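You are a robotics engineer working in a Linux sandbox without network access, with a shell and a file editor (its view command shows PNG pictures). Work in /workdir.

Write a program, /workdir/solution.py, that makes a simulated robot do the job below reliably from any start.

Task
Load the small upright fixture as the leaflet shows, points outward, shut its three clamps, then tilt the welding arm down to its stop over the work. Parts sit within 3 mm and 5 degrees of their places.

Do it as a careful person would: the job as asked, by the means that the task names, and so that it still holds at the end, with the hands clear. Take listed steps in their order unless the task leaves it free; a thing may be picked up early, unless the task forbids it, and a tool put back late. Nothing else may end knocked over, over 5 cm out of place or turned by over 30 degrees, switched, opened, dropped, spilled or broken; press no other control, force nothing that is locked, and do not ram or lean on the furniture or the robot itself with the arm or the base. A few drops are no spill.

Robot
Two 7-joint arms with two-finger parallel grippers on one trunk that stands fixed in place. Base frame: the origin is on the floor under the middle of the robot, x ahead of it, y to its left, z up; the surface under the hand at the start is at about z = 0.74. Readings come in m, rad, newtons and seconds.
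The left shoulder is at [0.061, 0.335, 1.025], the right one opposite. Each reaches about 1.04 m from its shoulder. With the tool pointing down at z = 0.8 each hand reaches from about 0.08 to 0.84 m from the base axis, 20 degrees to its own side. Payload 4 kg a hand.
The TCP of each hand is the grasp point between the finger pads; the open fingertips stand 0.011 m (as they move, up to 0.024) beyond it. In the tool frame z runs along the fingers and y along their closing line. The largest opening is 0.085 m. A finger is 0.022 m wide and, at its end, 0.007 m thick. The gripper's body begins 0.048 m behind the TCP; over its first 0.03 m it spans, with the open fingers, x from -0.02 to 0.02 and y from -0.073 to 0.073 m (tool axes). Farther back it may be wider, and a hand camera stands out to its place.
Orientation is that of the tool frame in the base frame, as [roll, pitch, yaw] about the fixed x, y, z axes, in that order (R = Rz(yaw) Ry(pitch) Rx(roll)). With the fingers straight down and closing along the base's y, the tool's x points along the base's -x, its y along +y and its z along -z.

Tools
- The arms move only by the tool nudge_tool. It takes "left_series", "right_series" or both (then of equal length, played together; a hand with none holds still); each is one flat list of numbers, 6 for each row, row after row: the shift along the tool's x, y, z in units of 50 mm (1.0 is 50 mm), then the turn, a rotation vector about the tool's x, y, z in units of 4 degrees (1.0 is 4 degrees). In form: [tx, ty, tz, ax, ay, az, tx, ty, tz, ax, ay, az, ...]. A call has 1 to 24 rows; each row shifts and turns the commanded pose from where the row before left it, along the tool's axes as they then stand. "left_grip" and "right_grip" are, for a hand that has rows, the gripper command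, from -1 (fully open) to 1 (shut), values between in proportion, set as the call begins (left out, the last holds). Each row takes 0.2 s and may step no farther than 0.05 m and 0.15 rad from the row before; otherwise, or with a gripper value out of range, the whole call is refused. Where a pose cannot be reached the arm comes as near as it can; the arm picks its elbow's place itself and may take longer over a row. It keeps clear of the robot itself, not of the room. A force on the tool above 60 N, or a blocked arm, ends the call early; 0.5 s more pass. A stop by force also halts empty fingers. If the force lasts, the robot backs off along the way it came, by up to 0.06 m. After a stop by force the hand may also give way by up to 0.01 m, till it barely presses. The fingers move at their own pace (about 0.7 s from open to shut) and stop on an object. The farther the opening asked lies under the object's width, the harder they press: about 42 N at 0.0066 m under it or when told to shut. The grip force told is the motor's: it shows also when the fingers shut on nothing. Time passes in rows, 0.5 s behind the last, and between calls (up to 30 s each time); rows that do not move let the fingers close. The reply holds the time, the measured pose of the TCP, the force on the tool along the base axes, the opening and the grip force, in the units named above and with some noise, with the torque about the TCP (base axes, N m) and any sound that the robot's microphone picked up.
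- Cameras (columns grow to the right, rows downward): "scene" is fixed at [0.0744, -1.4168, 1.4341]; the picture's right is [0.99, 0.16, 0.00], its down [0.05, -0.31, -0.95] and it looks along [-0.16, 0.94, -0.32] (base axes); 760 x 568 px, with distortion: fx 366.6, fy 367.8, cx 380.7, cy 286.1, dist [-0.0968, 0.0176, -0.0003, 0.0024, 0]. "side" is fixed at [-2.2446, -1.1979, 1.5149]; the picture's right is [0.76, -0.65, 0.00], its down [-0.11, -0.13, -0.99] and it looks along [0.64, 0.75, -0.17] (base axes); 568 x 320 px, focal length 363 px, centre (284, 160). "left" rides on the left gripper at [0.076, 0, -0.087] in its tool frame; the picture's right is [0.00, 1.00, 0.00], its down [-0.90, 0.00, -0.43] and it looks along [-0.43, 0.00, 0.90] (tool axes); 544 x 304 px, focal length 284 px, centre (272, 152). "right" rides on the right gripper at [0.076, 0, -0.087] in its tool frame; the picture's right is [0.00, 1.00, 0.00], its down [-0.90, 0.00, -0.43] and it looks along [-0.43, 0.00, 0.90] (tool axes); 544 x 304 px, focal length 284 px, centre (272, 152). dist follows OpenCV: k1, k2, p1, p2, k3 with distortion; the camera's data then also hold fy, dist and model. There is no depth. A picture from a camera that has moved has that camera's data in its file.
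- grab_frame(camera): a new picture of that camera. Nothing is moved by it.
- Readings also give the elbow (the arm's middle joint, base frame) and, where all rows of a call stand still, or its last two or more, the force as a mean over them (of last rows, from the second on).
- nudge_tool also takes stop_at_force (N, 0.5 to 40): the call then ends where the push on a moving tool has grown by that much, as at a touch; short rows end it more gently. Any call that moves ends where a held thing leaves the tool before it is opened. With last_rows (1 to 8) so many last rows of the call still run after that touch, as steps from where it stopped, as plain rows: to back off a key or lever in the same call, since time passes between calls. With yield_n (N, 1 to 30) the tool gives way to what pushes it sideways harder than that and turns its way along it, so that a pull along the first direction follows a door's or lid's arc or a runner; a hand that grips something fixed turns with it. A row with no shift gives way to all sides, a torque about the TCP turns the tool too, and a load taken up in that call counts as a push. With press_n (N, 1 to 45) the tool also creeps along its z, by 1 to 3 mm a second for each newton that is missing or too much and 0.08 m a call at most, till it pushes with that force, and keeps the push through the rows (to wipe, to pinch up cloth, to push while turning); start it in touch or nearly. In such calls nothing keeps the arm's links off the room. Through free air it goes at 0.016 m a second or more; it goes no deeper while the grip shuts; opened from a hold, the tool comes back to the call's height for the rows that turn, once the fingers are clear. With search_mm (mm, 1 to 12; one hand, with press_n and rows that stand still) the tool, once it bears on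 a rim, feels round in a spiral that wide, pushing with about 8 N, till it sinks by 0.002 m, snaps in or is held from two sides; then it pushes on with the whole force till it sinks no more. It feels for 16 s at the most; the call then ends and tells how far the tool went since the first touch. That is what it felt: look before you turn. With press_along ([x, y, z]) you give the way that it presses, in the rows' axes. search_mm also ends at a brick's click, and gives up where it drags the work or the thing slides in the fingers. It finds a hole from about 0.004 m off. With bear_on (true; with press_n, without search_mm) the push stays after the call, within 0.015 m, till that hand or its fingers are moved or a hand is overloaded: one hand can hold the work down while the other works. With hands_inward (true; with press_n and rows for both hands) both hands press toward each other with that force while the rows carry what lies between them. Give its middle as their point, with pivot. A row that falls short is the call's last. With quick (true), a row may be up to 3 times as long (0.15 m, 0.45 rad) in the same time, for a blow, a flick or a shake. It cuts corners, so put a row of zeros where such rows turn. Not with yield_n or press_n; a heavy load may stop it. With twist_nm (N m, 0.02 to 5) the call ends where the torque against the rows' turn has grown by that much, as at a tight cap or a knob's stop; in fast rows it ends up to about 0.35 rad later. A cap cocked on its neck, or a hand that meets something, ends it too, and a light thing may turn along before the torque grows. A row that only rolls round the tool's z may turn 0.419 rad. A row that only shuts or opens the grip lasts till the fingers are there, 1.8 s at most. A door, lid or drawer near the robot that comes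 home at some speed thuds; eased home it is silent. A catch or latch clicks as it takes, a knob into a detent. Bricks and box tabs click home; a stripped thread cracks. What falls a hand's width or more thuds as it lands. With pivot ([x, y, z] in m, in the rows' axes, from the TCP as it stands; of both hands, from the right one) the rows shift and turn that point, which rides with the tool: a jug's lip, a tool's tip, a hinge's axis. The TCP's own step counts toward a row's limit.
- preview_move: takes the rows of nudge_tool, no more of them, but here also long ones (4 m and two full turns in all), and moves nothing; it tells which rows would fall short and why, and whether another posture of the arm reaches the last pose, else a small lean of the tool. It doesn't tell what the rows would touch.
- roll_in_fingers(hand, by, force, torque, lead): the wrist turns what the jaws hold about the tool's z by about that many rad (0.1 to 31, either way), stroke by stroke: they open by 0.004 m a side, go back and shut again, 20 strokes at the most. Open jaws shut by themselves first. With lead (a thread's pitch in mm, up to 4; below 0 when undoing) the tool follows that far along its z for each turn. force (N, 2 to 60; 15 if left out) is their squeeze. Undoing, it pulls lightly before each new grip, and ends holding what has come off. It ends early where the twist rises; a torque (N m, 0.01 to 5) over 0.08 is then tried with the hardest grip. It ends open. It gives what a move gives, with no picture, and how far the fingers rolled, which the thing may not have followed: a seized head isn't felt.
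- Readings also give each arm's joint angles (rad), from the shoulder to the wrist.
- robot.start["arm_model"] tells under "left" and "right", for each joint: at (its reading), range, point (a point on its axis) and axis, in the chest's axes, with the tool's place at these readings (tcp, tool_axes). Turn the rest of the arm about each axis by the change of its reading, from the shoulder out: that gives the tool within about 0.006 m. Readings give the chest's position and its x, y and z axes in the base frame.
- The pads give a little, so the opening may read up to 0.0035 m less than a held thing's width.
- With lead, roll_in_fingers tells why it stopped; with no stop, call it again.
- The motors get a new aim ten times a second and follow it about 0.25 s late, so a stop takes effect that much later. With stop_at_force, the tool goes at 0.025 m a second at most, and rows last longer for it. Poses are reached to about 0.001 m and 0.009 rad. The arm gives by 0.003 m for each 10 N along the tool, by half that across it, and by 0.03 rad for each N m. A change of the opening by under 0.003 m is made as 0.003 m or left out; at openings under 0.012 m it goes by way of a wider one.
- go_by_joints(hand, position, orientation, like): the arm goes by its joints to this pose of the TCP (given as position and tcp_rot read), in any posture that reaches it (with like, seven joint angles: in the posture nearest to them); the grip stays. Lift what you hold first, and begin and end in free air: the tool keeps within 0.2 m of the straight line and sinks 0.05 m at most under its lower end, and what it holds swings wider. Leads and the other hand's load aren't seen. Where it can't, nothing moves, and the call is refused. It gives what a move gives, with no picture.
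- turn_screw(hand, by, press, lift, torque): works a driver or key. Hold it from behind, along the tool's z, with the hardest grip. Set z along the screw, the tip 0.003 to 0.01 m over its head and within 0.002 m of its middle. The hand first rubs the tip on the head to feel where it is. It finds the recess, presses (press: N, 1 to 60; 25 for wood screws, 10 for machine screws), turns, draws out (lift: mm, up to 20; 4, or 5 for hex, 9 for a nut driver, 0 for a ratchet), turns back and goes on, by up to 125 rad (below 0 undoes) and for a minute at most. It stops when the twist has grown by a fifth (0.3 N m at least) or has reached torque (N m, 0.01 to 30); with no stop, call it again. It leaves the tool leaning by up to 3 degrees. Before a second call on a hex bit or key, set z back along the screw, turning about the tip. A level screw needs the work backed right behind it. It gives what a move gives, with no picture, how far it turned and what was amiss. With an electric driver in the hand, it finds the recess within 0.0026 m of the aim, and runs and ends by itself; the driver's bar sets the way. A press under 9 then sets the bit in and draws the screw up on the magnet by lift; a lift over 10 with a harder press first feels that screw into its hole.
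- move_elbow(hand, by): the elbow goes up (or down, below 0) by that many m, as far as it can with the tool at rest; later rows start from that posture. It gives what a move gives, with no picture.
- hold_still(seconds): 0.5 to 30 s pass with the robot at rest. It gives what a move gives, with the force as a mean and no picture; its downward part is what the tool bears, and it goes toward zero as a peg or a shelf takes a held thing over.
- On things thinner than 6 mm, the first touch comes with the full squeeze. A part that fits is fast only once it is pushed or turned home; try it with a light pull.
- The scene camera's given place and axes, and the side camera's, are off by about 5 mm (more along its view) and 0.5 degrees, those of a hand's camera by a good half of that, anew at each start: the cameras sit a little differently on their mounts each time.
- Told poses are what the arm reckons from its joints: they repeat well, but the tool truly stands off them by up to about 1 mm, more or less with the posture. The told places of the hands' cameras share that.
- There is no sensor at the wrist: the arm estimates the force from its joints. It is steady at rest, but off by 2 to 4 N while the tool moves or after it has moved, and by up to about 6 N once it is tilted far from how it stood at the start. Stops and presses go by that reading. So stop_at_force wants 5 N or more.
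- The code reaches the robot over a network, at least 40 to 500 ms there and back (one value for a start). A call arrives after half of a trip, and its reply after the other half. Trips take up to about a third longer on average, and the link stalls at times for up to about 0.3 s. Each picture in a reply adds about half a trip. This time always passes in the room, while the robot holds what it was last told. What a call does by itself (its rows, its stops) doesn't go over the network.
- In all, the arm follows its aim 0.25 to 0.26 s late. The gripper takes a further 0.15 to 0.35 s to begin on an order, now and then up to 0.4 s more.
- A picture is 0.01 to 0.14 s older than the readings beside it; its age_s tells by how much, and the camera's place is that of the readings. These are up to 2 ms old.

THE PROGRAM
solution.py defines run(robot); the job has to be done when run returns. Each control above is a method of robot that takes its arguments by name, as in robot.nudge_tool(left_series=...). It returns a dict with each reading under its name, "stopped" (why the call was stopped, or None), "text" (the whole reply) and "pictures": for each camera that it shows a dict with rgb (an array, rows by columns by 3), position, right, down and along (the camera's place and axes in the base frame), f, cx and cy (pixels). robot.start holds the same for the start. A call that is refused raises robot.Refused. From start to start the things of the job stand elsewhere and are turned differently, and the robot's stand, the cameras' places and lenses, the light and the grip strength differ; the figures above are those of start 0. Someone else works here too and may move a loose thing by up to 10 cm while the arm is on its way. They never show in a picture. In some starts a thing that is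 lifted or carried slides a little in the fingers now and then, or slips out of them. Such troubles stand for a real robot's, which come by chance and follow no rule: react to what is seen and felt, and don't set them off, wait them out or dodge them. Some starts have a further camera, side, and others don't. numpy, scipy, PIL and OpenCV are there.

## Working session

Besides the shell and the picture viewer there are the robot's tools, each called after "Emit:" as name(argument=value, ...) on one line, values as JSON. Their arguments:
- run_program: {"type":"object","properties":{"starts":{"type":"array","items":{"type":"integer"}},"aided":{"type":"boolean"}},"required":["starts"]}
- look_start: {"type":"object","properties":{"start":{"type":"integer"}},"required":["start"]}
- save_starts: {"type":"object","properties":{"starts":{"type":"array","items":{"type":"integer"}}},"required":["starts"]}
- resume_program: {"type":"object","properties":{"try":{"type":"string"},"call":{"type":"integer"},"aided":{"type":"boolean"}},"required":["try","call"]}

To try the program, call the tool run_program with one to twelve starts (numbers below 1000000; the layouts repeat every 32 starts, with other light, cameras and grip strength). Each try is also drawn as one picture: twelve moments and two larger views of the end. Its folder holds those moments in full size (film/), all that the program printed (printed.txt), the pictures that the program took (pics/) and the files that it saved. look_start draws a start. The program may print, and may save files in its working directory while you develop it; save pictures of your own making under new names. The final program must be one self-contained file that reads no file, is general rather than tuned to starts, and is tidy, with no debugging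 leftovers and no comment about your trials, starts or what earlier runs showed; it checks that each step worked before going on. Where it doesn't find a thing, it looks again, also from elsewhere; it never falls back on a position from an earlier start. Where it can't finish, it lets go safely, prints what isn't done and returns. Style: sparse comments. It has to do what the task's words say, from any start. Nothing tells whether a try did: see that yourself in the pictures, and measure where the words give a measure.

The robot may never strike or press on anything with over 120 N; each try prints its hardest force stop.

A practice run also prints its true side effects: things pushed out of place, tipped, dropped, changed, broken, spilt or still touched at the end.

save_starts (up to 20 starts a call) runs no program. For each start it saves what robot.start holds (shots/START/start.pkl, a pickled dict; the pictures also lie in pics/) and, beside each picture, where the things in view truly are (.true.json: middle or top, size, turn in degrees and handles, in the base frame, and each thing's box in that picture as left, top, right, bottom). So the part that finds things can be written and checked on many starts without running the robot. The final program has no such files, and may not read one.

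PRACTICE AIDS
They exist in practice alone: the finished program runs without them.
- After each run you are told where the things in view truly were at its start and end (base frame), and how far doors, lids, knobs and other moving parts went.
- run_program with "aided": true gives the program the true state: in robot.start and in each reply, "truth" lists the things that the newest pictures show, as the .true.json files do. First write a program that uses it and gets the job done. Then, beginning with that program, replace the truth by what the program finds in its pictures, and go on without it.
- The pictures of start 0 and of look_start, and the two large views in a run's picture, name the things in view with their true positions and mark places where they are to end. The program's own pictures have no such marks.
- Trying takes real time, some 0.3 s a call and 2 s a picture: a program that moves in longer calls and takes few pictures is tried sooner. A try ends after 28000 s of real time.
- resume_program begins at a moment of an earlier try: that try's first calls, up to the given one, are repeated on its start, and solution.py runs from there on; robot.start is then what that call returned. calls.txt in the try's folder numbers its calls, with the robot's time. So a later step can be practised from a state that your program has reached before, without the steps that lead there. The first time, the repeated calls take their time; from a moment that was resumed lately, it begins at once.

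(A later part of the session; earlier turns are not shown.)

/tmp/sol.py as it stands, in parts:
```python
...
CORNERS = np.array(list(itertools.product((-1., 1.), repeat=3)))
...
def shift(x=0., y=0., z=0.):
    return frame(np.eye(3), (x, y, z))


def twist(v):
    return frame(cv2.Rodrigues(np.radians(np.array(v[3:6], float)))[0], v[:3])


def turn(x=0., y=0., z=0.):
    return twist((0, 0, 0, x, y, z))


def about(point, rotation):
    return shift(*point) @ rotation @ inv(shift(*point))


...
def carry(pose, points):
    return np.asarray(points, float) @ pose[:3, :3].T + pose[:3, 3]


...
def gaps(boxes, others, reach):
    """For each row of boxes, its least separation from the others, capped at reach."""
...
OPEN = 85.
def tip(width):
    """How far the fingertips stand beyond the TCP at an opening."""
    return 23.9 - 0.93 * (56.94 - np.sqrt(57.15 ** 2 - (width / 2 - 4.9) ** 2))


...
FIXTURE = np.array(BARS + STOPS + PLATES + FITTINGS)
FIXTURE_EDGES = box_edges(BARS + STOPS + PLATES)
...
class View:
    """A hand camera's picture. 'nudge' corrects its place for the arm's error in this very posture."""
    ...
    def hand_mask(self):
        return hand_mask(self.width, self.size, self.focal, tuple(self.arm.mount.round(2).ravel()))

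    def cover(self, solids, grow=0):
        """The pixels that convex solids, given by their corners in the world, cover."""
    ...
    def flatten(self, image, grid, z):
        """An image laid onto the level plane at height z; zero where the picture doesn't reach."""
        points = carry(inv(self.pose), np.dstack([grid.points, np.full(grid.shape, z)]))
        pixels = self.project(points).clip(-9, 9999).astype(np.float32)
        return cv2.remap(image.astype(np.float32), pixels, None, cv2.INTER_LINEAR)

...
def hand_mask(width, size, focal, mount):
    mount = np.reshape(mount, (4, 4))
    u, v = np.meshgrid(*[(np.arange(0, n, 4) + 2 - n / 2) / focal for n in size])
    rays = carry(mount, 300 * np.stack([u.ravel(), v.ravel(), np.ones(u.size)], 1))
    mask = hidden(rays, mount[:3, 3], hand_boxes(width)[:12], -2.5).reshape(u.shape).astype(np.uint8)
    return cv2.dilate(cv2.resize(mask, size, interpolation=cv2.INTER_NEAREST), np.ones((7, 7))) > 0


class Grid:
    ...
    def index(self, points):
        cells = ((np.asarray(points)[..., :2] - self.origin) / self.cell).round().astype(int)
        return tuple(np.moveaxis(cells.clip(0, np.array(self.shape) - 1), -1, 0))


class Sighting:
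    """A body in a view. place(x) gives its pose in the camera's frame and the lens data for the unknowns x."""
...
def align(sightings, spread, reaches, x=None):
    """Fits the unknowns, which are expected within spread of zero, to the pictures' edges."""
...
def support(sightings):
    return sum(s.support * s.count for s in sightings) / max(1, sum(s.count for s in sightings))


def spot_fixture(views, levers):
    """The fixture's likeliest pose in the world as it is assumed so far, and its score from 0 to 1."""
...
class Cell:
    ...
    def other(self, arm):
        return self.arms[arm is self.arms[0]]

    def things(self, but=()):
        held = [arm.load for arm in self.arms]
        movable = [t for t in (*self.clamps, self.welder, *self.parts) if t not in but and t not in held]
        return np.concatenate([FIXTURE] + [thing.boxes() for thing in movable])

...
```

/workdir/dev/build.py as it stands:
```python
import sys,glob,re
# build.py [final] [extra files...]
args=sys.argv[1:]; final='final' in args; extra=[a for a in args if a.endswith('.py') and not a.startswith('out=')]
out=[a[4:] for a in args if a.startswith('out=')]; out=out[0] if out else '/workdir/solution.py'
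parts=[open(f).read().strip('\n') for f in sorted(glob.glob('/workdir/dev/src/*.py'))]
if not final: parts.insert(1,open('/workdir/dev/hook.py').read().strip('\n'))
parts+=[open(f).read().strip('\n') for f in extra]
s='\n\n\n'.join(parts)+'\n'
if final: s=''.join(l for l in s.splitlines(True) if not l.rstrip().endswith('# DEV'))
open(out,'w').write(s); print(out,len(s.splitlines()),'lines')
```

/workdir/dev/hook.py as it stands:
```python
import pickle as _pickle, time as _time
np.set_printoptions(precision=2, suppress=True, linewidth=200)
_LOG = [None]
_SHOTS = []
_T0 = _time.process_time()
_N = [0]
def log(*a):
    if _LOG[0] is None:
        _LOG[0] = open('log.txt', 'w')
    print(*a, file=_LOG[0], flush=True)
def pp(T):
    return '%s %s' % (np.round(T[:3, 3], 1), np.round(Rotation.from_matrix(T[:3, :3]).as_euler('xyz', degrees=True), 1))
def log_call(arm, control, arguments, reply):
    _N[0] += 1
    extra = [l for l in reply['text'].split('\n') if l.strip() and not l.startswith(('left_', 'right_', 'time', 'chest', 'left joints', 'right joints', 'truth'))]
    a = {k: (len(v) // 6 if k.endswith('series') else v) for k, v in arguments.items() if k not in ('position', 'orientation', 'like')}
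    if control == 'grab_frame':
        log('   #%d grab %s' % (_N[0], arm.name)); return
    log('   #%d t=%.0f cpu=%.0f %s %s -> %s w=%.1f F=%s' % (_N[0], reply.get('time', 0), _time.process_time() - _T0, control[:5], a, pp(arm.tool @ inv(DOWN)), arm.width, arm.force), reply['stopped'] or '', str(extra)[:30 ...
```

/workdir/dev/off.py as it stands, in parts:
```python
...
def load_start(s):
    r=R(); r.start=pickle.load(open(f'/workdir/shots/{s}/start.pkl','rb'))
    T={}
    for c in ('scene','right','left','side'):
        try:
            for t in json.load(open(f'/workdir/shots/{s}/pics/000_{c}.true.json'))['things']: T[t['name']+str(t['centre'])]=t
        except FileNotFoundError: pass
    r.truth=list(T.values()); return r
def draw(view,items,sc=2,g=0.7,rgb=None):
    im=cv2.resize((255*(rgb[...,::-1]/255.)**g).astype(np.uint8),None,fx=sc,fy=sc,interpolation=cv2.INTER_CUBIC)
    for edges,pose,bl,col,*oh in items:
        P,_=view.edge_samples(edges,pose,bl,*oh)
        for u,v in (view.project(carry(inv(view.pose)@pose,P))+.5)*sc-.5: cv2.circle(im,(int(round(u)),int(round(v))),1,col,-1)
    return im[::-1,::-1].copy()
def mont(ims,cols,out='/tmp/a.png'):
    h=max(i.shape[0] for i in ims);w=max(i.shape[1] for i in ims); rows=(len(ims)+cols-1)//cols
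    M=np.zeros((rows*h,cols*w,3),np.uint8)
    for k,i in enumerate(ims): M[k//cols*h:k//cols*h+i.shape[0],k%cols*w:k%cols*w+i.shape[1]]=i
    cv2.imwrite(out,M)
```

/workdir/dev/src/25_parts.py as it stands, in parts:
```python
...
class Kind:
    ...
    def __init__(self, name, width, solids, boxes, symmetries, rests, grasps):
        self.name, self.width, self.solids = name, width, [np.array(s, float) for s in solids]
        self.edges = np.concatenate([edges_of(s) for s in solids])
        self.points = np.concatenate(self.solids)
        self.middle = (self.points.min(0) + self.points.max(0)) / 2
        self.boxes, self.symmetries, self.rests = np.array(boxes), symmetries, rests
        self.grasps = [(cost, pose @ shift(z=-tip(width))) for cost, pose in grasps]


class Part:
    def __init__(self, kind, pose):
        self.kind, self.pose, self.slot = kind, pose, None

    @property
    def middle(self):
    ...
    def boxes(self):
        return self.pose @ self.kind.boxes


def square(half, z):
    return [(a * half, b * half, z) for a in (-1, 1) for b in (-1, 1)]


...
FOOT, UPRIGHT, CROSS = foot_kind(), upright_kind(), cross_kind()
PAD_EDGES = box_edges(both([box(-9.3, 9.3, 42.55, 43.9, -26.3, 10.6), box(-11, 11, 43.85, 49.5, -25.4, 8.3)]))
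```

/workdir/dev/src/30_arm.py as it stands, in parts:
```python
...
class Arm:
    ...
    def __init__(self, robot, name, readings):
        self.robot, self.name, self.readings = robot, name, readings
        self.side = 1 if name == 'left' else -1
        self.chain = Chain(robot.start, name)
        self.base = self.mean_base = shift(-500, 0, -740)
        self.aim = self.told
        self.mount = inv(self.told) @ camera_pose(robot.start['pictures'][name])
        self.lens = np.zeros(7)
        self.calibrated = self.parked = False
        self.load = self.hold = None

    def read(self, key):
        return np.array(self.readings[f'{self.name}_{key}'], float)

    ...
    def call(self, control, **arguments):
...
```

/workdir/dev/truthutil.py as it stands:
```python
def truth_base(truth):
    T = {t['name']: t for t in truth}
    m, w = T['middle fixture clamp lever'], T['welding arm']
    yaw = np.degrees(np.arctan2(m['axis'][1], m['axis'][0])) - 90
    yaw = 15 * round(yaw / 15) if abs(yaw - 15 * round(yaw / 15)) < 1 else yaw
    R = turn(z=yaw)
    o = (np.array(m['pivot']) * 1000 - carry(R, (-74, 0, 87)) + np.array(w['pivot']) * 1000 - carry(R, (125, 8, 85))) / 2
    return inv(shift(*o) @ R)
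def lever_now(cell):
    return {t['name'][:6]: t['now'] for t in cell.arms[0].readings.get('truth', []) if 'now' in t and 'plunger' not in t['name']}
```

```bash
cd /workdir/dev/src
cat > 60_watch.py <<'EOF'
# ---------------------------------------------------------------- finding things

BENCH_GRID = Grid(-260, 460, -380, 500, 2)


class Watch(Cell):
    """Keeps the model of the cell in step with what the hand cameras show."""

    def snap(self, arm):
        arm.rest()
        view = View(arm, arm.call('grab_frame', camera=arm.name)['pictures'][arm.name])
        keep_shot(self, view)  # DEV
        return view

    def blockers(self, but=None):
        loads = [arm.load.boxes() for arm in self.arms if arm.load not in (None, but)]
        return np.concatenate([self.things([but]), *loads])

    def calibrate(self, arm, views):
        """Fits the camera's seat on the gripper and the fixture's place to views of the fixture and the fingers."""
        base, lens, sightings = arm.mean_base, arm.lens, []

        def fixture(x, k):
            camera = twist(x) @ base @ views[k].told @ twist(x[13 + 6 * k:]) @ twist(lens + x[6:13])
            return inv(camera), lens + x[6:13]

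        def pads(x):
            return inv(arm.mount @ twist(lens + x[6:13])), lens + x[6:13]

        for k, view in enumerate(views):
            sightings.append(Sighting(view, FIXTURE_EDGES, lambda x, k=k: fixture(x, k), self.blockers()))
            if view.width > OPEN - 2:
                sightings.append(Sighting(view, PAD_EDGES, pads, on_hand=True))
        spread = [15, 15, 1.5, 0.08, 0.08, 3] + [3, 3, 3, 0.5, 0.5, 0.5, 0.7] + [0.3, 0.3, 0.3, 0.05, 0.05, 0.05] * len(views)
        x = align([s for s in sightings if not s.on_hand], spread, (7, 6, 5, 4, 3))
        x = align(sightings, spread, (5, 3, 2, 1.5, 1.5), x)
        quality = support([s for s in sightings if not s.on_hand])
        log('calibrate', arm.name, x[:6], x[6:13], [(s.count, round(s.support, 2)) for s in sightings])  # DEV
        if quality > 0.4:
            arm.base = arm.mean_base = twist(x) @ base
            arm.lens, arm.calibrated = lens + x[6:13], True
            for k, view in enumerate(views):
                view.nudge = x[13 + 6 * k:][:6]
            arm.wood = np.median([self.wood_colour(view) for view in views])
            if not self.other(arm).calibrated:
                self.other(arm).base = self.other(arm).mean_base = arm.base
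        return arm.calibrated

    def register(self, view):
        """Takes up the arm's small error in its present posture from the fixture's edges."""
        arm = view.arm
        sighting = Sighting(view, FIXTURE_EDGES, lambda x: (inv(arm.mean_base @ view.told @ twist(x) @ twist(arm.lens)), arm.lens),
                            self.blockers())
        x = align([sighting], (0.8, 0.8, 0.8, 0.12, 0.12, 0.12), (3, 2, 1.5))
        log('register', x, sighting.count, round(sighting.support, 2))  # DEV
        if sighting.count > 40 and sighting.support > 0.35:
            view.nudge = x
        arm.base = arm.mean_base @ view.told @ twist(view.nudge) @ inv(view.told)

    def open_pixels(self, view, but=None):
        """The pixels in which neither the hand nor the fixture or a part in it stands."""
        fixed = [t.boxes() for t in (*self.clamps, self.welder, *self.parts) if t is not but and getattr(t, 'slot', True)]
        return ~view.hand_mask() & ~view.cover([carry(b, CORNERS) for b in np.concatenate([FIXTURE, *fixed])], 2)

    def wood_colour(self, view):
        bench = view.cover([carry(shift(x, y), square(30, 0)) for x in range(-130, 200, 60) for y in range(-250, 320, 60)])
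        return np.percentile(view.warm[bench & self.open_pixels(view)], 60)

    def metal(self, view, but=None):
        """1 where a picture shows bare metal, -1 where it shows the bench, 0 where it cannot tell."""
        return ((view.arm.wood - 0.25 - view.warm) / 0.1).clip(-1, 1) * self.open_pixels(view, but)

    @staticmethod
    def outline_match(kind, pose, views, metal):
        """How well a part's outline parts metal from bench: 1 at best. Also the pixels that bear it out."""
        inside, around = [], []
        for view, evidence in zip(views, metal):
            solids = [carry(pose, solid) for solid in kind.solids]
            body = view.cover(solids)
            inside.append(evidence[body])
            around.append(evidence[view.cover(solids, 4) & ~view.cover(solids, 1)])
        inside, around = np.concatenate(inside), np.concatenate(around)
        mean_in, mean_around = (e.sum() / max(np.count_nonzero(e), 30) for e in (inside, around))
        return (mean_in - mean_around) / 2, inside.sum()

    def fit_part(self, part, pose, views, spread, reaches, shade=0.3):
        """Refines a part's pose; spread is along and about the world's axes at the part's middle."""
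        middle = carry(pose, part.kind.middle)

        def moved(x):
            return about(middle, twist(x)) @ pose

        def place(x, view):
            return inv(view.pose) @ moved(x), view.arm.lens

        own = pose @ part.kind.boxes[:len(part.kind.solids) * (len(part.kind.solids) > 1)]
        blockers = np.concatenate([self.blockers(part), own])
        sightings = [Sighting(view, part.kind.edges, lambda x, view=view: place(x, view), blockers, shade) for view in views]
        x = align(sightings, spread, reaches)
        return moved(x), support(sightings), sum(s.count for s in sightings)

    @staticmethod
    def hull(views, metal, heights):
        """Over the bench: 1 where all views allow metal at these heights, -1 where one shows the bench."""
        layers = np.array([view.flatten(e, BENCH_GRID, z) for view, e in zip(views, metal) for z in heights])
        known = np.abs(layers) > 0.05
        return np.where(known.any(0), np.where(known, layers, 1).min(0), 0).astype(np.float32)

    @staticmethod
    def footprints(hull, length, width, count=6):
        """The best places for a rectangle of metal with bench around it."""
        cell, size = BENCH_GRID.cell, 580
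        found = []
        for yaw in range(0, 90 if length == width else 180, 4):
            warp = cv2.getRotationMatrix2D((hull.shape[1] / 2, hull.shape[0] / 2), -yaw, 1)
            warp[:, 2] += size / 2 - np.array(hull.shape[::-1]) / 2
            turned = cv2.warpAffine(hull, warp, (size, size))

            def total(image, margin):
                return cv2.boxFilter(image, -1, ((width + margin) // cell | 1, (length + margin) // cell | 1), normalize=False)

            known = (np.abs(turned) > 0.05).astype(np.float32)
            area = length * width / cell ** 2
            inside = total(turned, -3) / np.maximum(total(known, -3), 0.5 * area)
            around = (total(turned, 14) - total(turned, 2)) / np.maximum(total(known, 14) - total(known, 2), (length + width) * 1.5)
            score = (inside - around) / 2
            for i, j in np.argwhere((score > 0.55) & (score == cv2.dilate(score, np.ones((9, 9))))):
                column, row = cv2.invertAffineTransform(warp) @ (j, i, 1)
                found.append((score[i, j], BENCH_GRID.origin + cell * np.array([row, column]), yaw))
        best = []
        for score, place, yaw in sorted(found, key=lambda item: -item[0]):
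            if len(best) < count and all(norm(place - pose[:2, 3]) > 30 for pose in best):
                best.append(shift(*place) @ turn(z=yaw))
        return best

    def find_parts(self, views, kinds):
        """Loose parts of these kinds that the views show, the surest first."""
        metal, found = [self.metal(view) for view in views], []
        for kind in kinds:
            probe, shapes = Part(kind, np.eye(4)), {}
            for rest in kind.rests:
                size = np.ptp(carry(rest, kind.solids[0]), axis=0).round().astype(int)
                shapes.setdefault(tuple(size), []).append(rest)
            for (length, width, height), rests in shapes.items():
                hull = self.hull(views, metal, (1, height - 1 if height < 30 else 0.8 * height))
                for place in self.footprints(hull, length, width):
                    poses = [place @ turn(z=a) @ rest for rest in rests for a in kind.headings(rest)]
                    fits = [self.fit_part(probe, pose, views, (8, 8, 0.3, 0.2, 0.2, 5), (6, 4, 2.5, 1.5)) for pose in poses]
                    rated = [(*self.outline_match(kind, fit[0], views, metal), *fit) for fit in fits]
                    match, _, pose, edges, count = max(rated, key=lambda r: r[0] + 0.3 * r[3])
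                    log('   cand', kind.name, pp(pose), [(round(r[0], 3), round(r[3], 2)) for r in rated], count)  # DEV
                    if match > 0.6 and edges > 0.35 and count > 12:
                        found.append((match + 0.3 * edges, Part(kind, pose)))
        parts = []
        for _, part in sorted(found, key=lambda item: -item[0]):
            if all(gaps(part.boxes()[None], other.boxes(), 1)[0] > -4 for other in parts):
                parts.append(part)
        return parts
EOF
python - <<'EOF'
p='25_parts.py'; s=open(p).read()
s=s.replace('''        self.grasps = [(cost, pose @ shift(z=-tip(width))) for cost, pose in grasps]
''','''        self.grasps = [(cost, pose @ shift(z=-tip(width))) for cost, pose in grasps]

    def headings(self, rest):
        """The turns about the vertical that leave the footprint as it is, but not the part."""
        if len(self.symmetries) > 1:
            return (0,)
        return (0, 90, 180, 270) if rest[2, 2] > 0.9 else (0, 180)
''')
open(p,'w').write(s)
p='30_arm.py'; s=open(p).read()
s=s.replace("        self.lens = np.zeros(7)\n","        self.lens, self.wood = np.zeros(7), None\n")
open(p,'w').write(s)
EOF
cat >> ../hook.py <<'EOF'
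def keep_shot(cell, view):
    arm = view.arm
    _SHOTS.append(dict(hand=arm.name, pic=arm.readings['pictures'][arm.name], truth=arm.readings.get('truth'), tag=getattr(cell, 'tag', ''), call=_N[0],
        last={k: v for k, v in arm.readings.items() if k not in ('pictures', 'truth', 'arm_model')}, base=arm.mean_base, lens=arm.lens, wood=arm.wood,
        load=None if arm.load is None else cell.parts.index(arm.load), hold=arm.hold, parts=[(p.kind.name, p.pose, p.slot is not None) for p in cell.parts],
        levers=[l.angle for l in (*cell.clamps, cell.welder)]))
    log('   shot', len(_SHOTS) - 1, getattr(cell, 'tag', ''))
def save_shots(robot):
    _pickle.dump((robot.start, _SHOTS), open('shots.pkl', 'wb'))
EOF
cd /workdir; cat >> dev/truthutil.py <<'EOF'
KINDS = {'spigot foot': FOOT, 'pointed upright': UPRIGHT, 'short cross tube': CROSS}
def truth_err(part, truth, B):
    c = [(norm(carry(B, np.array(t['centre']) * 1000) - part.middle), t) for t in truth if KINDS.get(t['name']) is part.kind]
    if not c: return None
    t = min(c, key=lambda i: i[0])[1]
    d = part.middle - carry(B, np.array(t['centre']) * 1000)
    P = inv(B) @ part.pose
    if part.kind is UPRIGHT and t['tilt'] > 45: a = (np.degrees(np.arctan2(P[1, 2], P[0, 2])) - t['yaw'] - 90 + 180) % 360 - 180
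    elif part.kind is CROSS: a = (np.degrees(np.arctan2(P[1, 1], P[0, 1])) - t['yaw'] + 90) % 180 - 90
    else: a = (np.degrees(np.arctan2(P[1, 0], P[0, 0])) - t['yaw'] + 45) % 90 - 45
    return np.r_[d, a]
EOF
cat > /tmp/t.py <<'EOF'
import sys; sys.path.insert(0,'dev')
from off import *
S=pickle.load(open('runs/005_start0/shots.pkl','rb'))
r=load_start(0)
def mk(c,i):
    a=c.arms[S[i]['hand']=='left']; a.readings.update(S[i]['last']); return View(a,S[i]['pic'])
for idx in ([0,1,2,3,4,5,6,7,8,12],[0,6,7],[0,4,12],[1,7,12],[0],[13,14,15,16,17,24],[13,15,16],[14,16,24]):
    c=Watch(r)
    V=[mk(c,i) for i in idx]; a=V[0].arm
    T,sc=spot_fixture(V,c.clamps)
    a.base=a.mean_base=inv(T)@a.base
    t=time.time(); c.calibrate(a,V); print(idx,pp(inv(a.base)),a.wood,time.time()-t)
    if len(idx)==3:
        t=time.time(); P=c.find_parts(V,[FOOT,UPRIGHT,CROSS]); print(time.time()-t)
        for p in P: print(p.kind.name,p.middle,truth_err(p,r.truth,a.base))
mont([draw(v,[(FIXTURE_EDGES,np.eye(4),c.blockers(),(0,255,0)),(PAD_EDGES,v.pose@inv(a.mount@twist(a.lens)),(),(0,255,255),True)]+[(p.kind.edges,p.pose,c.blockers(),(255,0,255)) for p in P],rgb=S[i]['pic']['rgb']//(1+v.hand_mask()[...,None]*0.3)) for v,i in zip(V,idx)][:2],1)
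EOF
python /tmp/t.py
```

```text
calibrate right [-3.58 -0.9  -1.01  0.05 -0.01 -0.08] [ 0.08  2.15 -2.75  0.01  0.08  0.48 -0.4 ] [(270, np.float64(0.92)), (234, np.float64(0.47)), (310, np.float64(0.94)), (234, np.float64(0.46)), (251, np.float64(0.85)), (234, np.float64(0.46)), (270, np.float64(0.88)), (234, np.float64(0.48)), (211, np.float64(0.85)), (234, np.float64(0.5)), (308, np.float64(0.92)), (234, np.float64(0.48)), (253, np.float64(0.89)), (234, np.float64(0.46)), (234, np.float64(0.91)), (234, np.float64(0.44)), (130, np.float64(0.96)), (234, np.float64(0.46)), (178, np.float64(0.91)), (234, np.float64(0.5))]
[0, 1, 2, 3, 4, 5, 6, 7, 8, 12] [383.6 -95.1 741. ] [-0.1  0.   0.1] 0.60654736 1.8739633560180664
calibrate right [ 0.61 -1.24 -0.4   0.05 -0.03 -0.31] [-0.54  2.09 -2.15  0.02  0.22  0.33 -0.38] [(383, np.float64(0.91)), (233, np.float64(0.46)), (372, np.float64(0.95)), (233, np.float64(0.45)), (278, np.float64(0.93)), (233, np.float64(0.46))]
[0, 6, 7] [383.4 -94.8 740.4] [-0.   0.   0.3] 0.6092658 0.4723165035247803
   cand foot [ 150.2 -229.6   -0. ] [ 0.  -0.  77.9] [(np.float64(0.912), np.float64(0.84))] 55
   cand foot [ -96.4 -224.2    0. ] [ 0.   0.  78.6] [(np.float64(0.96), np.float64(0.92))] 62
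   cand upright [-27.4 154.6  -0. ] [ 0.  -0.  -0.6] [(np.float64(0.155), np.float64(0.22)), (np.float64(-0.059), np.float64(0.18)), (np.float64(0.098), np.float64(0.24)), (np.float64(0.007), np.float64(0.21))] 58
   cand upright [-81.8 307.8   0. ] [ 0.  -0.  -0.7] [(np.float64(0.082), np.float64(0.19)), (np.float64(0.082), np.float64(0.19)), (np.float64(0.082), np.float64(0.18)), (np.float64(0.082), np.float64(0.18))] 22
   cand upright [ 26.1 242.2  -0. ] [   0.     0.  -179.7] [(np.float64(0.096), np.float64(0.17)), (np.float64(0.108), np.float64(0.11)), (np.float64(0.139), np.float64(0.15)), (np.float64(0.104), np.float64(0.12))] 45
   cand upright [108.7 391.    0. ] [ -0.    0.  110.6] [(np.float64(0.283), np.float64(0.48)), (np.float64(0.288), np.float64(0.51)), (np.float64(0.282), np.float64(0.46)), (np.float64(0.283), np.float64(0.44))] 18
   cand upright [-85.5 242.   -0. ] [ -0.   0. -45.] [(np.float64(0.121), np.float64(0.24)), (np.float64(0.134), np.float64(0.24)), (np.float64(0.134), np.float64(0.23)), (np.float64(0.135), np.float64(0.24))] 53
   cand upright [ 47.9 300.3  -0. ] [   0.     0.  -167.8] [(np.float64(0.067), np.float64(0.09)), (np.float64(0.066), np.float64(0.15)), (np.float64(0.07), np.float64(0.15)), (np.float64(0.07), np.float64(0.13))] 36
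   cand cross tube [-73.8 -84.1  10. ] [ -0.    0.  178.1] [(np.float64(0.819), np.float64(0.49))] 98
   cand cross tube [-33.1 294.8  10. ] [ -0.    0.  -96.9] [(np.float64(0.725), np.float64(0.27))] 37
   cand cross tube [ 20.8 288.8  10. ] [  0.    0.  -92.2] [(np.float64(0.674), np.float64(0.45))] 35
1.784576654434204
foot [ -96.42 -224.18   11.04] [ 0.18 -0.45  0.68 -0.06]
foot [ 150.22 -229.58   10.98] [-1.15  0.49  0.49  0.23]
cross tube [-73.79 -84.1    9.96] [ 0.05 -0.25  0.46 -1.63]
cross tube [ 20.8  288.85  10.  ] [ 94.64 372.7    0.5   88.06]
calibrate right [ 0.33 -0.79 -0.55  0.07  0.01 -0.45] [-0.54  1.62 -1.14 -0.04  0.19  0.16 -0.64] [(407, np.float64(0.89)), (232, np.float64(0.41)), (417, np.float64(0.92)), (232, np.float64(0.47)), (361, np.float64(0.79)), (232, np.float64(0.47))]
[0, 4, 12] [383.7 -95.2 740.6] [-0.1 -0.   0.4] 0.6010618 0.5222203731536865
   cand foot [ -96.5 -224.2   -0. ] [ 0.   0.  78.5] [(np.float64(0.94), np.float64(0.94))] 87
   cand foot [ 149.8 -229.6   -0. ] [ 0.   0.  78.1] [(np.float64(0.841), np.float64(0.85))] 44
   cand upright [-211.6  426.6   12.5] [-16.2 -90.  106.2] [(np.float64(0.084), np.float64(0.56)), (np.float64(0.071), np.float64(0.56)), (np.float64(0.08), np.float64(0.59)), (np.float64(0.076), np.float64(0.65)), (np.float64(0.076), np.float64(0.59)), (np.float64(0.08), np.float64(0.61)), (np.float64(0.089), np.float64(0.59)), (np.float64(0.077), np.float64(0.55))] 32
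   cand upright [117.4 230.5  12.5] [ 90.   -0.  -88.5] [(np.float64(0.585), np.float64(0.5)), (np.float64(0.586), np.float64(0.2)), (np.float64(0.598), np.float64(0.48)), (np.float64(0.617), np.float64(0.51)), (np.float64(0.59), np.float64(0.49)), (np.float64(0.641), np.float64(0.52)), (np.float64(0.615), np.float64(0.46)), (np.float64(0.612), np.float64(0.25))] 45
   cand upright [-188.2  494.2    0. ] [-0.  -0.  89.9] [(np.float64(0.319), np.float64(0.56)), (np.float64(0.318), np.float64(0.66)), (np.float64(-0.056), np.float64(0.93)), (np.float64(0.319), np.float64(0.63))] 5
   cand upright [-82. 304.   0.] [ 0.  -0.  86.5] [(np.float64(0.004), np.float64(0.17)), (np.float64(0.005), np.float64(0.18)), (np.float64(0.007), np.float64(0.16)), (np.float64(0.005), np.float64(0.17))] 81
   cand upright [ 140.  -241.5    0. ] [-0.   0.1 87.3] [(np.float64(0.004), np.float64(0.31)), (np.float64(0.004), np.float64(0.33)), (np.float64(0.004), np.float64(0.32)), (np.float64(0.006), np.float64(0.32))] 57
   cand upright [-113.  -244.7    0. ] [-0.   0.  80.5] [(np.float64(-0.011), np.float64(0.1)), (np.float64(-0.144), np.float64(0.13)), (np.float64(-0.122), np.float64(0.14)), (np.float64(-0.065), np.float64(0.08))] 81
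   cand upright [108.6 389.1   0. ] [-0. -0. 20.] [(np.float64(0.297), np.float64(0.44)), (np.float64(0.298), np.float64(0.43)), (np.float64(0.298), np.float64(0.38)), (np.float64(0.297), np.float64(0.34))] 29
   cand upright [172.1 -17.   -0. ] [  0.   -0.  175.6] [(np.float64(0.091), np.float64(0.27)), (np.float64(0.089), np.float64(0.43)), (np.float64(0.093), np.float64(0.35)), (np.float64(0.095), np.float64(0.33))] 29
   cand cross tube [ -3.1 232.6  10. ] [-0.  -0.  91.7] [(np.float64(0.773), np.float64(0.53))] 51
   cand cross tube [-75.7 -83.5  10. ] [  0.    0.  179.1] [(np.float64(0.762), np.float64(0.54))] 105
   cand cross tube [-219.3  333.4   10. ] [   0.    -0.  -178.4] [(np.float64(0.204), np.float64(0.38))] 8
   cand cross tube [-34.1 290.4  10. ] [ -0.    0.  -92.2] [(np.float64(0.681), np.float64(0.55))] 84
   cand cross tube [ 20.8 288.4  10. ] [  0.    0.  -92.1] [(np.float64(0.702), np.float64(0.46))] 63
   cand cross tube [ 35.4 233.9  10. ] [ 0. -0. 92.] [(np.float64(0.728), np.float64(0.48))] 33
2.531456708908081
foot [ -96.48 -224.21   10.98] [ 0.92 -1.17  0.76 -0.02]
foot [ 149.83 -229.65   10.98] [-0.72  0.33  0.83  0.59]
cross tube [ -3.07 232.58  10.  ] [ 71.24 315.8    0.63 -87.87]
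cross tube [-75.67 -83.5    9.96] [-1.36 -0.28  0.59 -0.4 ]
cross tube [-34.13 290.4   10.04] [ 40.18 373.62   0.66  88.27]
calibrate right [-3.45 -0.9  -0.61  0.04 -0.01 -0.2 ] [-0.3   2.01 -2.13  0.03  0.13  0.33 -0.38] [(319, np.float64(0.95)), (233, np.float64(0.45)), (244, np.float64(0.89)), (233, np.float64(0.45)), (187, np.float64(0.89)), (233, np.float64(0.49))]
[1, 7, 12] [383.4 -95.1 740.6] [-0.   0.   0.2] 0.6103792 0.44486546516418457
   cand foot [ -96.  -224.2    0.1] [ 0.   0.  78.7] [(np.float64(0.948), np.float64(0.91))] 79
   cand foot [ 150.6 -229.4   -0.1] [-0.  0. 78.] [(np.float64(0.873), np.float64(0.83))] 57
   cand foot [ 52.5 286.7  -0. ] [-0.   0.  -1.5] [(np.float64(0.581), np.float64(0.32))] 16
   cand upright [-221.9  421.8   12.5] [ 11.3 -90.   78.7] [(np.float64(0.34), np.float64(0.52)), (np.float64(0.364), np.float64(0.52)), (np.float64(0.345), np.float64(0.52)), (np.float64(0.383), np.float64(0.67)), (np.float64(0.345), np.float64(0.52)), (np.float64(0.421), np.float64(0.48)), (np.float64(0.345), np.float64(0.52)), (np.float64(0.348), np.float64(0.42))] 6
   cand upright [-121.7 -314.    12.5] [-90.   -0.  -90.7] [(np.float64(0.573), np.float64(0.67)), (np.float64(0.576), np.float64(0.67)), (np.float64(0.518), np.float64(0.58)), (np.float64(0.577), np.float64(0.69)), (np.float64(0.54), np.float64(0.55)), (np.float64(0.577), np.float64(0.61)), (np.float64(0.606), np.float64(0.67)), (np.float64(0.579), np.float64(0.65))] 29
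   cand upright [-180.7  494.3    0. ] [ 0.  -0.  -0.6] [(np.float64(-0.062), np.float64(0.93)), (np.float64(-0.062), np.float64(0.86)), (np.float64(-0.062), np.float64(0.86)), (np.float64(-0.062), np.float64(0.86))] 7
   cand upright [-26.8 155.8   0. ] [-0.  -0.  88.4] [(np.float64(0.073), np.float64(0.11)), (np.float64(0.08), np.float64(0.14)), (np.float64(0.076), np.float64(0.12)), (np.float64(0.054), np.float64(0.07))] 70
   cand upright [ 140.6 -242.5    0. ] [  0.   -0.  -99.5] [(np.float64(0.091), np.float64(0.42)), (np.float64(0.09), np.float64(0.41)), (np.float64(0.091), np.float64(0.43)), (np.float64(0.089), np.float64(0.42))] 49
   cand upright [-111.1 -240.5    0. ] [-0.   0.  79.9] [(np.float64(-0.036), np.float64(0.04)), (np.float64(-0.136), np.float64(0.14)), (np.float64(-0.1), np.float64(0.21)), (np.float64(-0.05), np.float64(0.05))] 27
   cand upright [ 83.3 304.4   0. ] [0. 0. 0.] [(np.float64(0.007), np.float64(0.02)), (np.float64(0.007), np.float64(0.02)), (np.float64(0.002), np.float64(0.02)), (np.float64(-0.003), np.float64(0.01))] 18
   cand upright [-52.1 246.   -0. ] [  0.    0.  -89.3] [(np.float64(0.107), np.float64(0.08)), (np.float64(0.106), np.float64(0.08)), (np.float64(0.108), np.float64(0.08)), (np.float64(0.107), np.float64(0.08))] 40
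   cand cross tube [-219.5  335.4   10. ] [   0.    -0.  -178.3] [(np.float64(0.492), np.float64(0.6))] 5
   cand cross tube [-75.5 -83.9   9.9] [  0.    0.  179.4] [(np.float64(0.739), np.float64(0.52))] 116
   cand cross tube [ 46.2 258.7  10. ] [ 0.  -0.  98.7] [(np.float64(0.31), np.float64(0.22))] 20
   cand cross tube [ 77.6 286.7  10. ] [ 0.  0. 88.] [(np.float64(0.681), np.float64(0.44))] 21
   cand cross tube [ -32.  -312.9   10. ] [-0.   0.  89.9] [(np.float64(0.59), np.float64(0.75))] 16
2.4143381118774414
foot [ -96.05 -224.2    11.05] [ 0.19 -0.62  0.84 -0.06]
foot [ 150.59 -229.42   10.95] [-1.15  0.04  0.68  0.19]
cross tube [-75.53 -83.9    9.92] [-1.79 -0.24  0.6  -0.41]
cross tube [ 77.65 286.71  10.  ] [151.39 370.37   0.68  88.2 ]
upright [ -29.21 -315.18   12.45] [ -20.57 -543.3     0.9    -2.53]
calibrate right [-0.64 -1.3  -0.18  0.01  0.    0.02] [ 0.32  1.78 -2.24 -0.15  0.12  0.68 -0.28] [(373, np.float64(0.9)), (236, np.float64(0.48))]
[0] [384.6 -94.7 740.2] [-0. -0. -0.] 0.6009073 0.15824055671691895
calibrate right [ 0.32 -0.64 -2.61 -0.04  0.02  0.09] [ 0.51  1.87 -1.61 -0.07 -0.06  0.63 -1.07] [(450, np.float64(0.85)), (233, np.float64(0.45)), (488, np.float64(0.87)), (233, np.float64(0.42)), (371, np.float64(0.84)), (233, np.float64(0.43)), (302, np.float64(0.88)), (233, np.float64(0.42)), (422, np.float64(0.82)), (233, np.float64(0.53)), (499, np.float64(0.69)), (233, np.float64(0.48))]
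[13, 14, 15, 16, 17, 24] [383.7 -95.4 742.6] [ 0.  -0.  -0.1] 0.6112428 1.1158945560455322
calibrate right [-4.36 -0.48 -0.03  0.05 -0.06 -0.48] [-0.55  2.   -2.58  0.04  0.18  0.1  -0.17] [(245, np.float64(0.89)), (233, np.float64(0.46)), (246, np.float64(0.85)), (233, np.float64(0.4)), (220, np.float64(0.85)), (233, np.float64(0.43))]
[13, 15, 16] [384.4 -95.5 740. ] [-0.   0.1  0.5] 0.61285937 0.47712230682373047
   cand foot [ -96.8 -224.8   -0. ] [ 0.   0.  78.6] [(np.float64(0.928), np.float64(0.85))] 91
   cand foot [ 150.5 -229.8   -0. ] [-0.   0.  79.1] [(np.float64(0.831), np.float64(0.63))] 29
   cand foot [-24.3 260.4   0. ] [-0.  -0.   0.8] [(np.float64(0.39), np.float64(0.43))] 14
   cand upright [-64.6 -38.4   0. ] [ 0.  -0.   0.3] [(np.float64(0.196), np.float64(0.26)), (np.float64(0.203), np.float64(0.18)), (np.float64(0.209), np.float64(0.2)), (np.float64(0.197), np.float64(0.22))] 91
   cand upright [ 45.  -74.2  -0. ] [-0.  -0.  88.9] [(np.float64(0.061), np.float64(0.2)), (np.float64(0.061), np.float64(0.23)), (np.float64(0.068), np.float64(0.21)), (np.float64(0.06), np.float64(0.19))] 74
   cand upright [-19.5 249.9   0. ] [  -0.     0.  -152.2] [(np.float64(0.075), np.float64(0.12)), (np.float64(0.074), np.float64(0.12)), (np.float64(0.105), np.float64(0.13)), (np.float64(0.099), np.float64(0.12))] 24
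   cand upright [-96. 226.   0.] [ 0.  0. 90.] [(np.float64(0.336), 0.0), (np.float64(0.34), 0.0), (np.float64(0.335), 0.0), (np.float64(0.336), 0.0)] 0
   cand upright [ -86.3 -238.     0. ] [ -0.   -0.  -99.9] [(np.float64(0.076), np.float64(0.12)), (np.float64(0.08), np.float64(0.12)), (np.float64(0.084), np.float64(0.12)), (np.float64(0.065), np.float64(0.13))] 74
   cand upright [ -70.8 -116.8   -0. ] [   0.1   -0.  -101.5] [(np.float64(0.292), np.float64(0.21)), (np.float64(0.276), np.float64(0.27)), (np.float64(0.305), np.float64(0.3)), (np.float64(0.282), np.float64(0.28))] 92
   cand cross tube [-75.1 -83.9  10. ] [  -0.     0.  -179.5] [(np.float64(0.737), np.float64(0.63))] 67
2.409608840942383
foot [ -96.76 -224.82   10.97] [ 1.49 -2.11  0.29  0.05]
foot [ 150.52 -229.84   10.99] [ 0.82 -0.05  0.03  1.6 ]
cross tube [-75.15 -83.95   9.96] [-0.08 -1.05  0.13  0.99]
calibrate right [-0.18  3.48 -1.7  -0.07  0.01 -0.04] [ 0.38  1.93 -1.61  0.05 -0.07  0.45 -0.63] [(411, np.float64(0.86)), (232, np.float64(0.42)), (300, np.float64(0.9)), (232, np.float64(0.43)), (499, np.float64(0.75)), (232, np.float64(0.47))]
[14, 16, 24] [384.2 -95.5 741.7] [ 0.1 -0.   0. ] 0.61391926 0.46079397201538086Traceback (most recent call last):
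  File "/tmp/t.py", line 14, in <module>
    t=time.time(); P=c.find_parts(V,[FOOT,UPRIGHT,CROSS]); print(time.time()-t)
                     ~~~~~~~~~~~~^^^^^^^^^^^^^^^^^^^^^^^^
  File "/tmp/sol.py", line 1017, in find_parts
    metal, found = [self.metal(view) for view in views], []
                    ~~~~~~~~~~^^^^^^
  File "/tmp/sol.py", line 950, in metal
    return ((view.arm.wood - 0.25 - view.warm) / 0.1).clip(-1, 1) * self.open_pixels(view, but)
             ~~~~~~~~~~~~~~^~~~~~
TypeError: unsupported operand type(s) for -: 'NoneType' and 'float'
```

```bash
cd /workdir; sed -i "s/np.set_printoptions(precision=2, suppress=True, linewidth=200)/np.set_printoptions(precision=2, suppress=True, linewidth=200, legacy='1.25')/" dev/hook.py
cat > /tmp/t.py <<'EOF'
import sys; sys.path.insert(0,'dev')
from off import *
S=pickle.load(open('runs/005_start0/shots.pkl','rb'))
r=load_start(0)
def mk(c,i):
    a=c.arms[S[i]['hand']=='left']; a.readings.update(S[i]['last']); return View(a,S[i]['pic'])
c=Watch(r); idx=[0,4,12]
V=[mk(c,i) for i in idx]; a=V[0].arm
T,sc=spot_fixture(V,c.clamps); a.base=a.mean_base=inv(T)@a.base; c.calibrate(a,V)
V2=[mk(c,i) for i in (21,22)]; b=V2[0].arm; b.wood=c.wood_colour(V2[0]); print(b.name,b.wood)
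ims=[]
for v,i in zip(V[:2]+V2,idx[:2]+[21,22]):
    ims.append(draw(v,[(FIXTURE_EDGES,np.eye(4),c.blockers(),(0,255,0)),(PAD_EDGES,v.pose@inv(v.arm.mount@twist(v.arm.lens)),(),(0,255,255),True)],sc=1,rgb=S[i]['pic']['rgb']))
    ims.append(np.dstack([((v.warm-v.arm.wood+0.7)*280).clip(0,255).astype(np.uint8)[::-1,::-1]]*3))
    ims.append(np.dstack([(c.metal(v)*127+127).astype(np.uint8)[::-1,::-1]]*3))
mont(ims,3)
EOF
python /tmp/t.py
```

```text
calibrate right [ 0.33 -0.79 -0.55  0.07  0.01 -0.45] [-0.54  1.62 -1.14 -0.04  0.19  0.16 -0.64] [(407, 0.89), (232, 0.41), (417, 0.92), (232, 0.47), (361, 0.79), (232, 0.47)]
left 0.6006357
```

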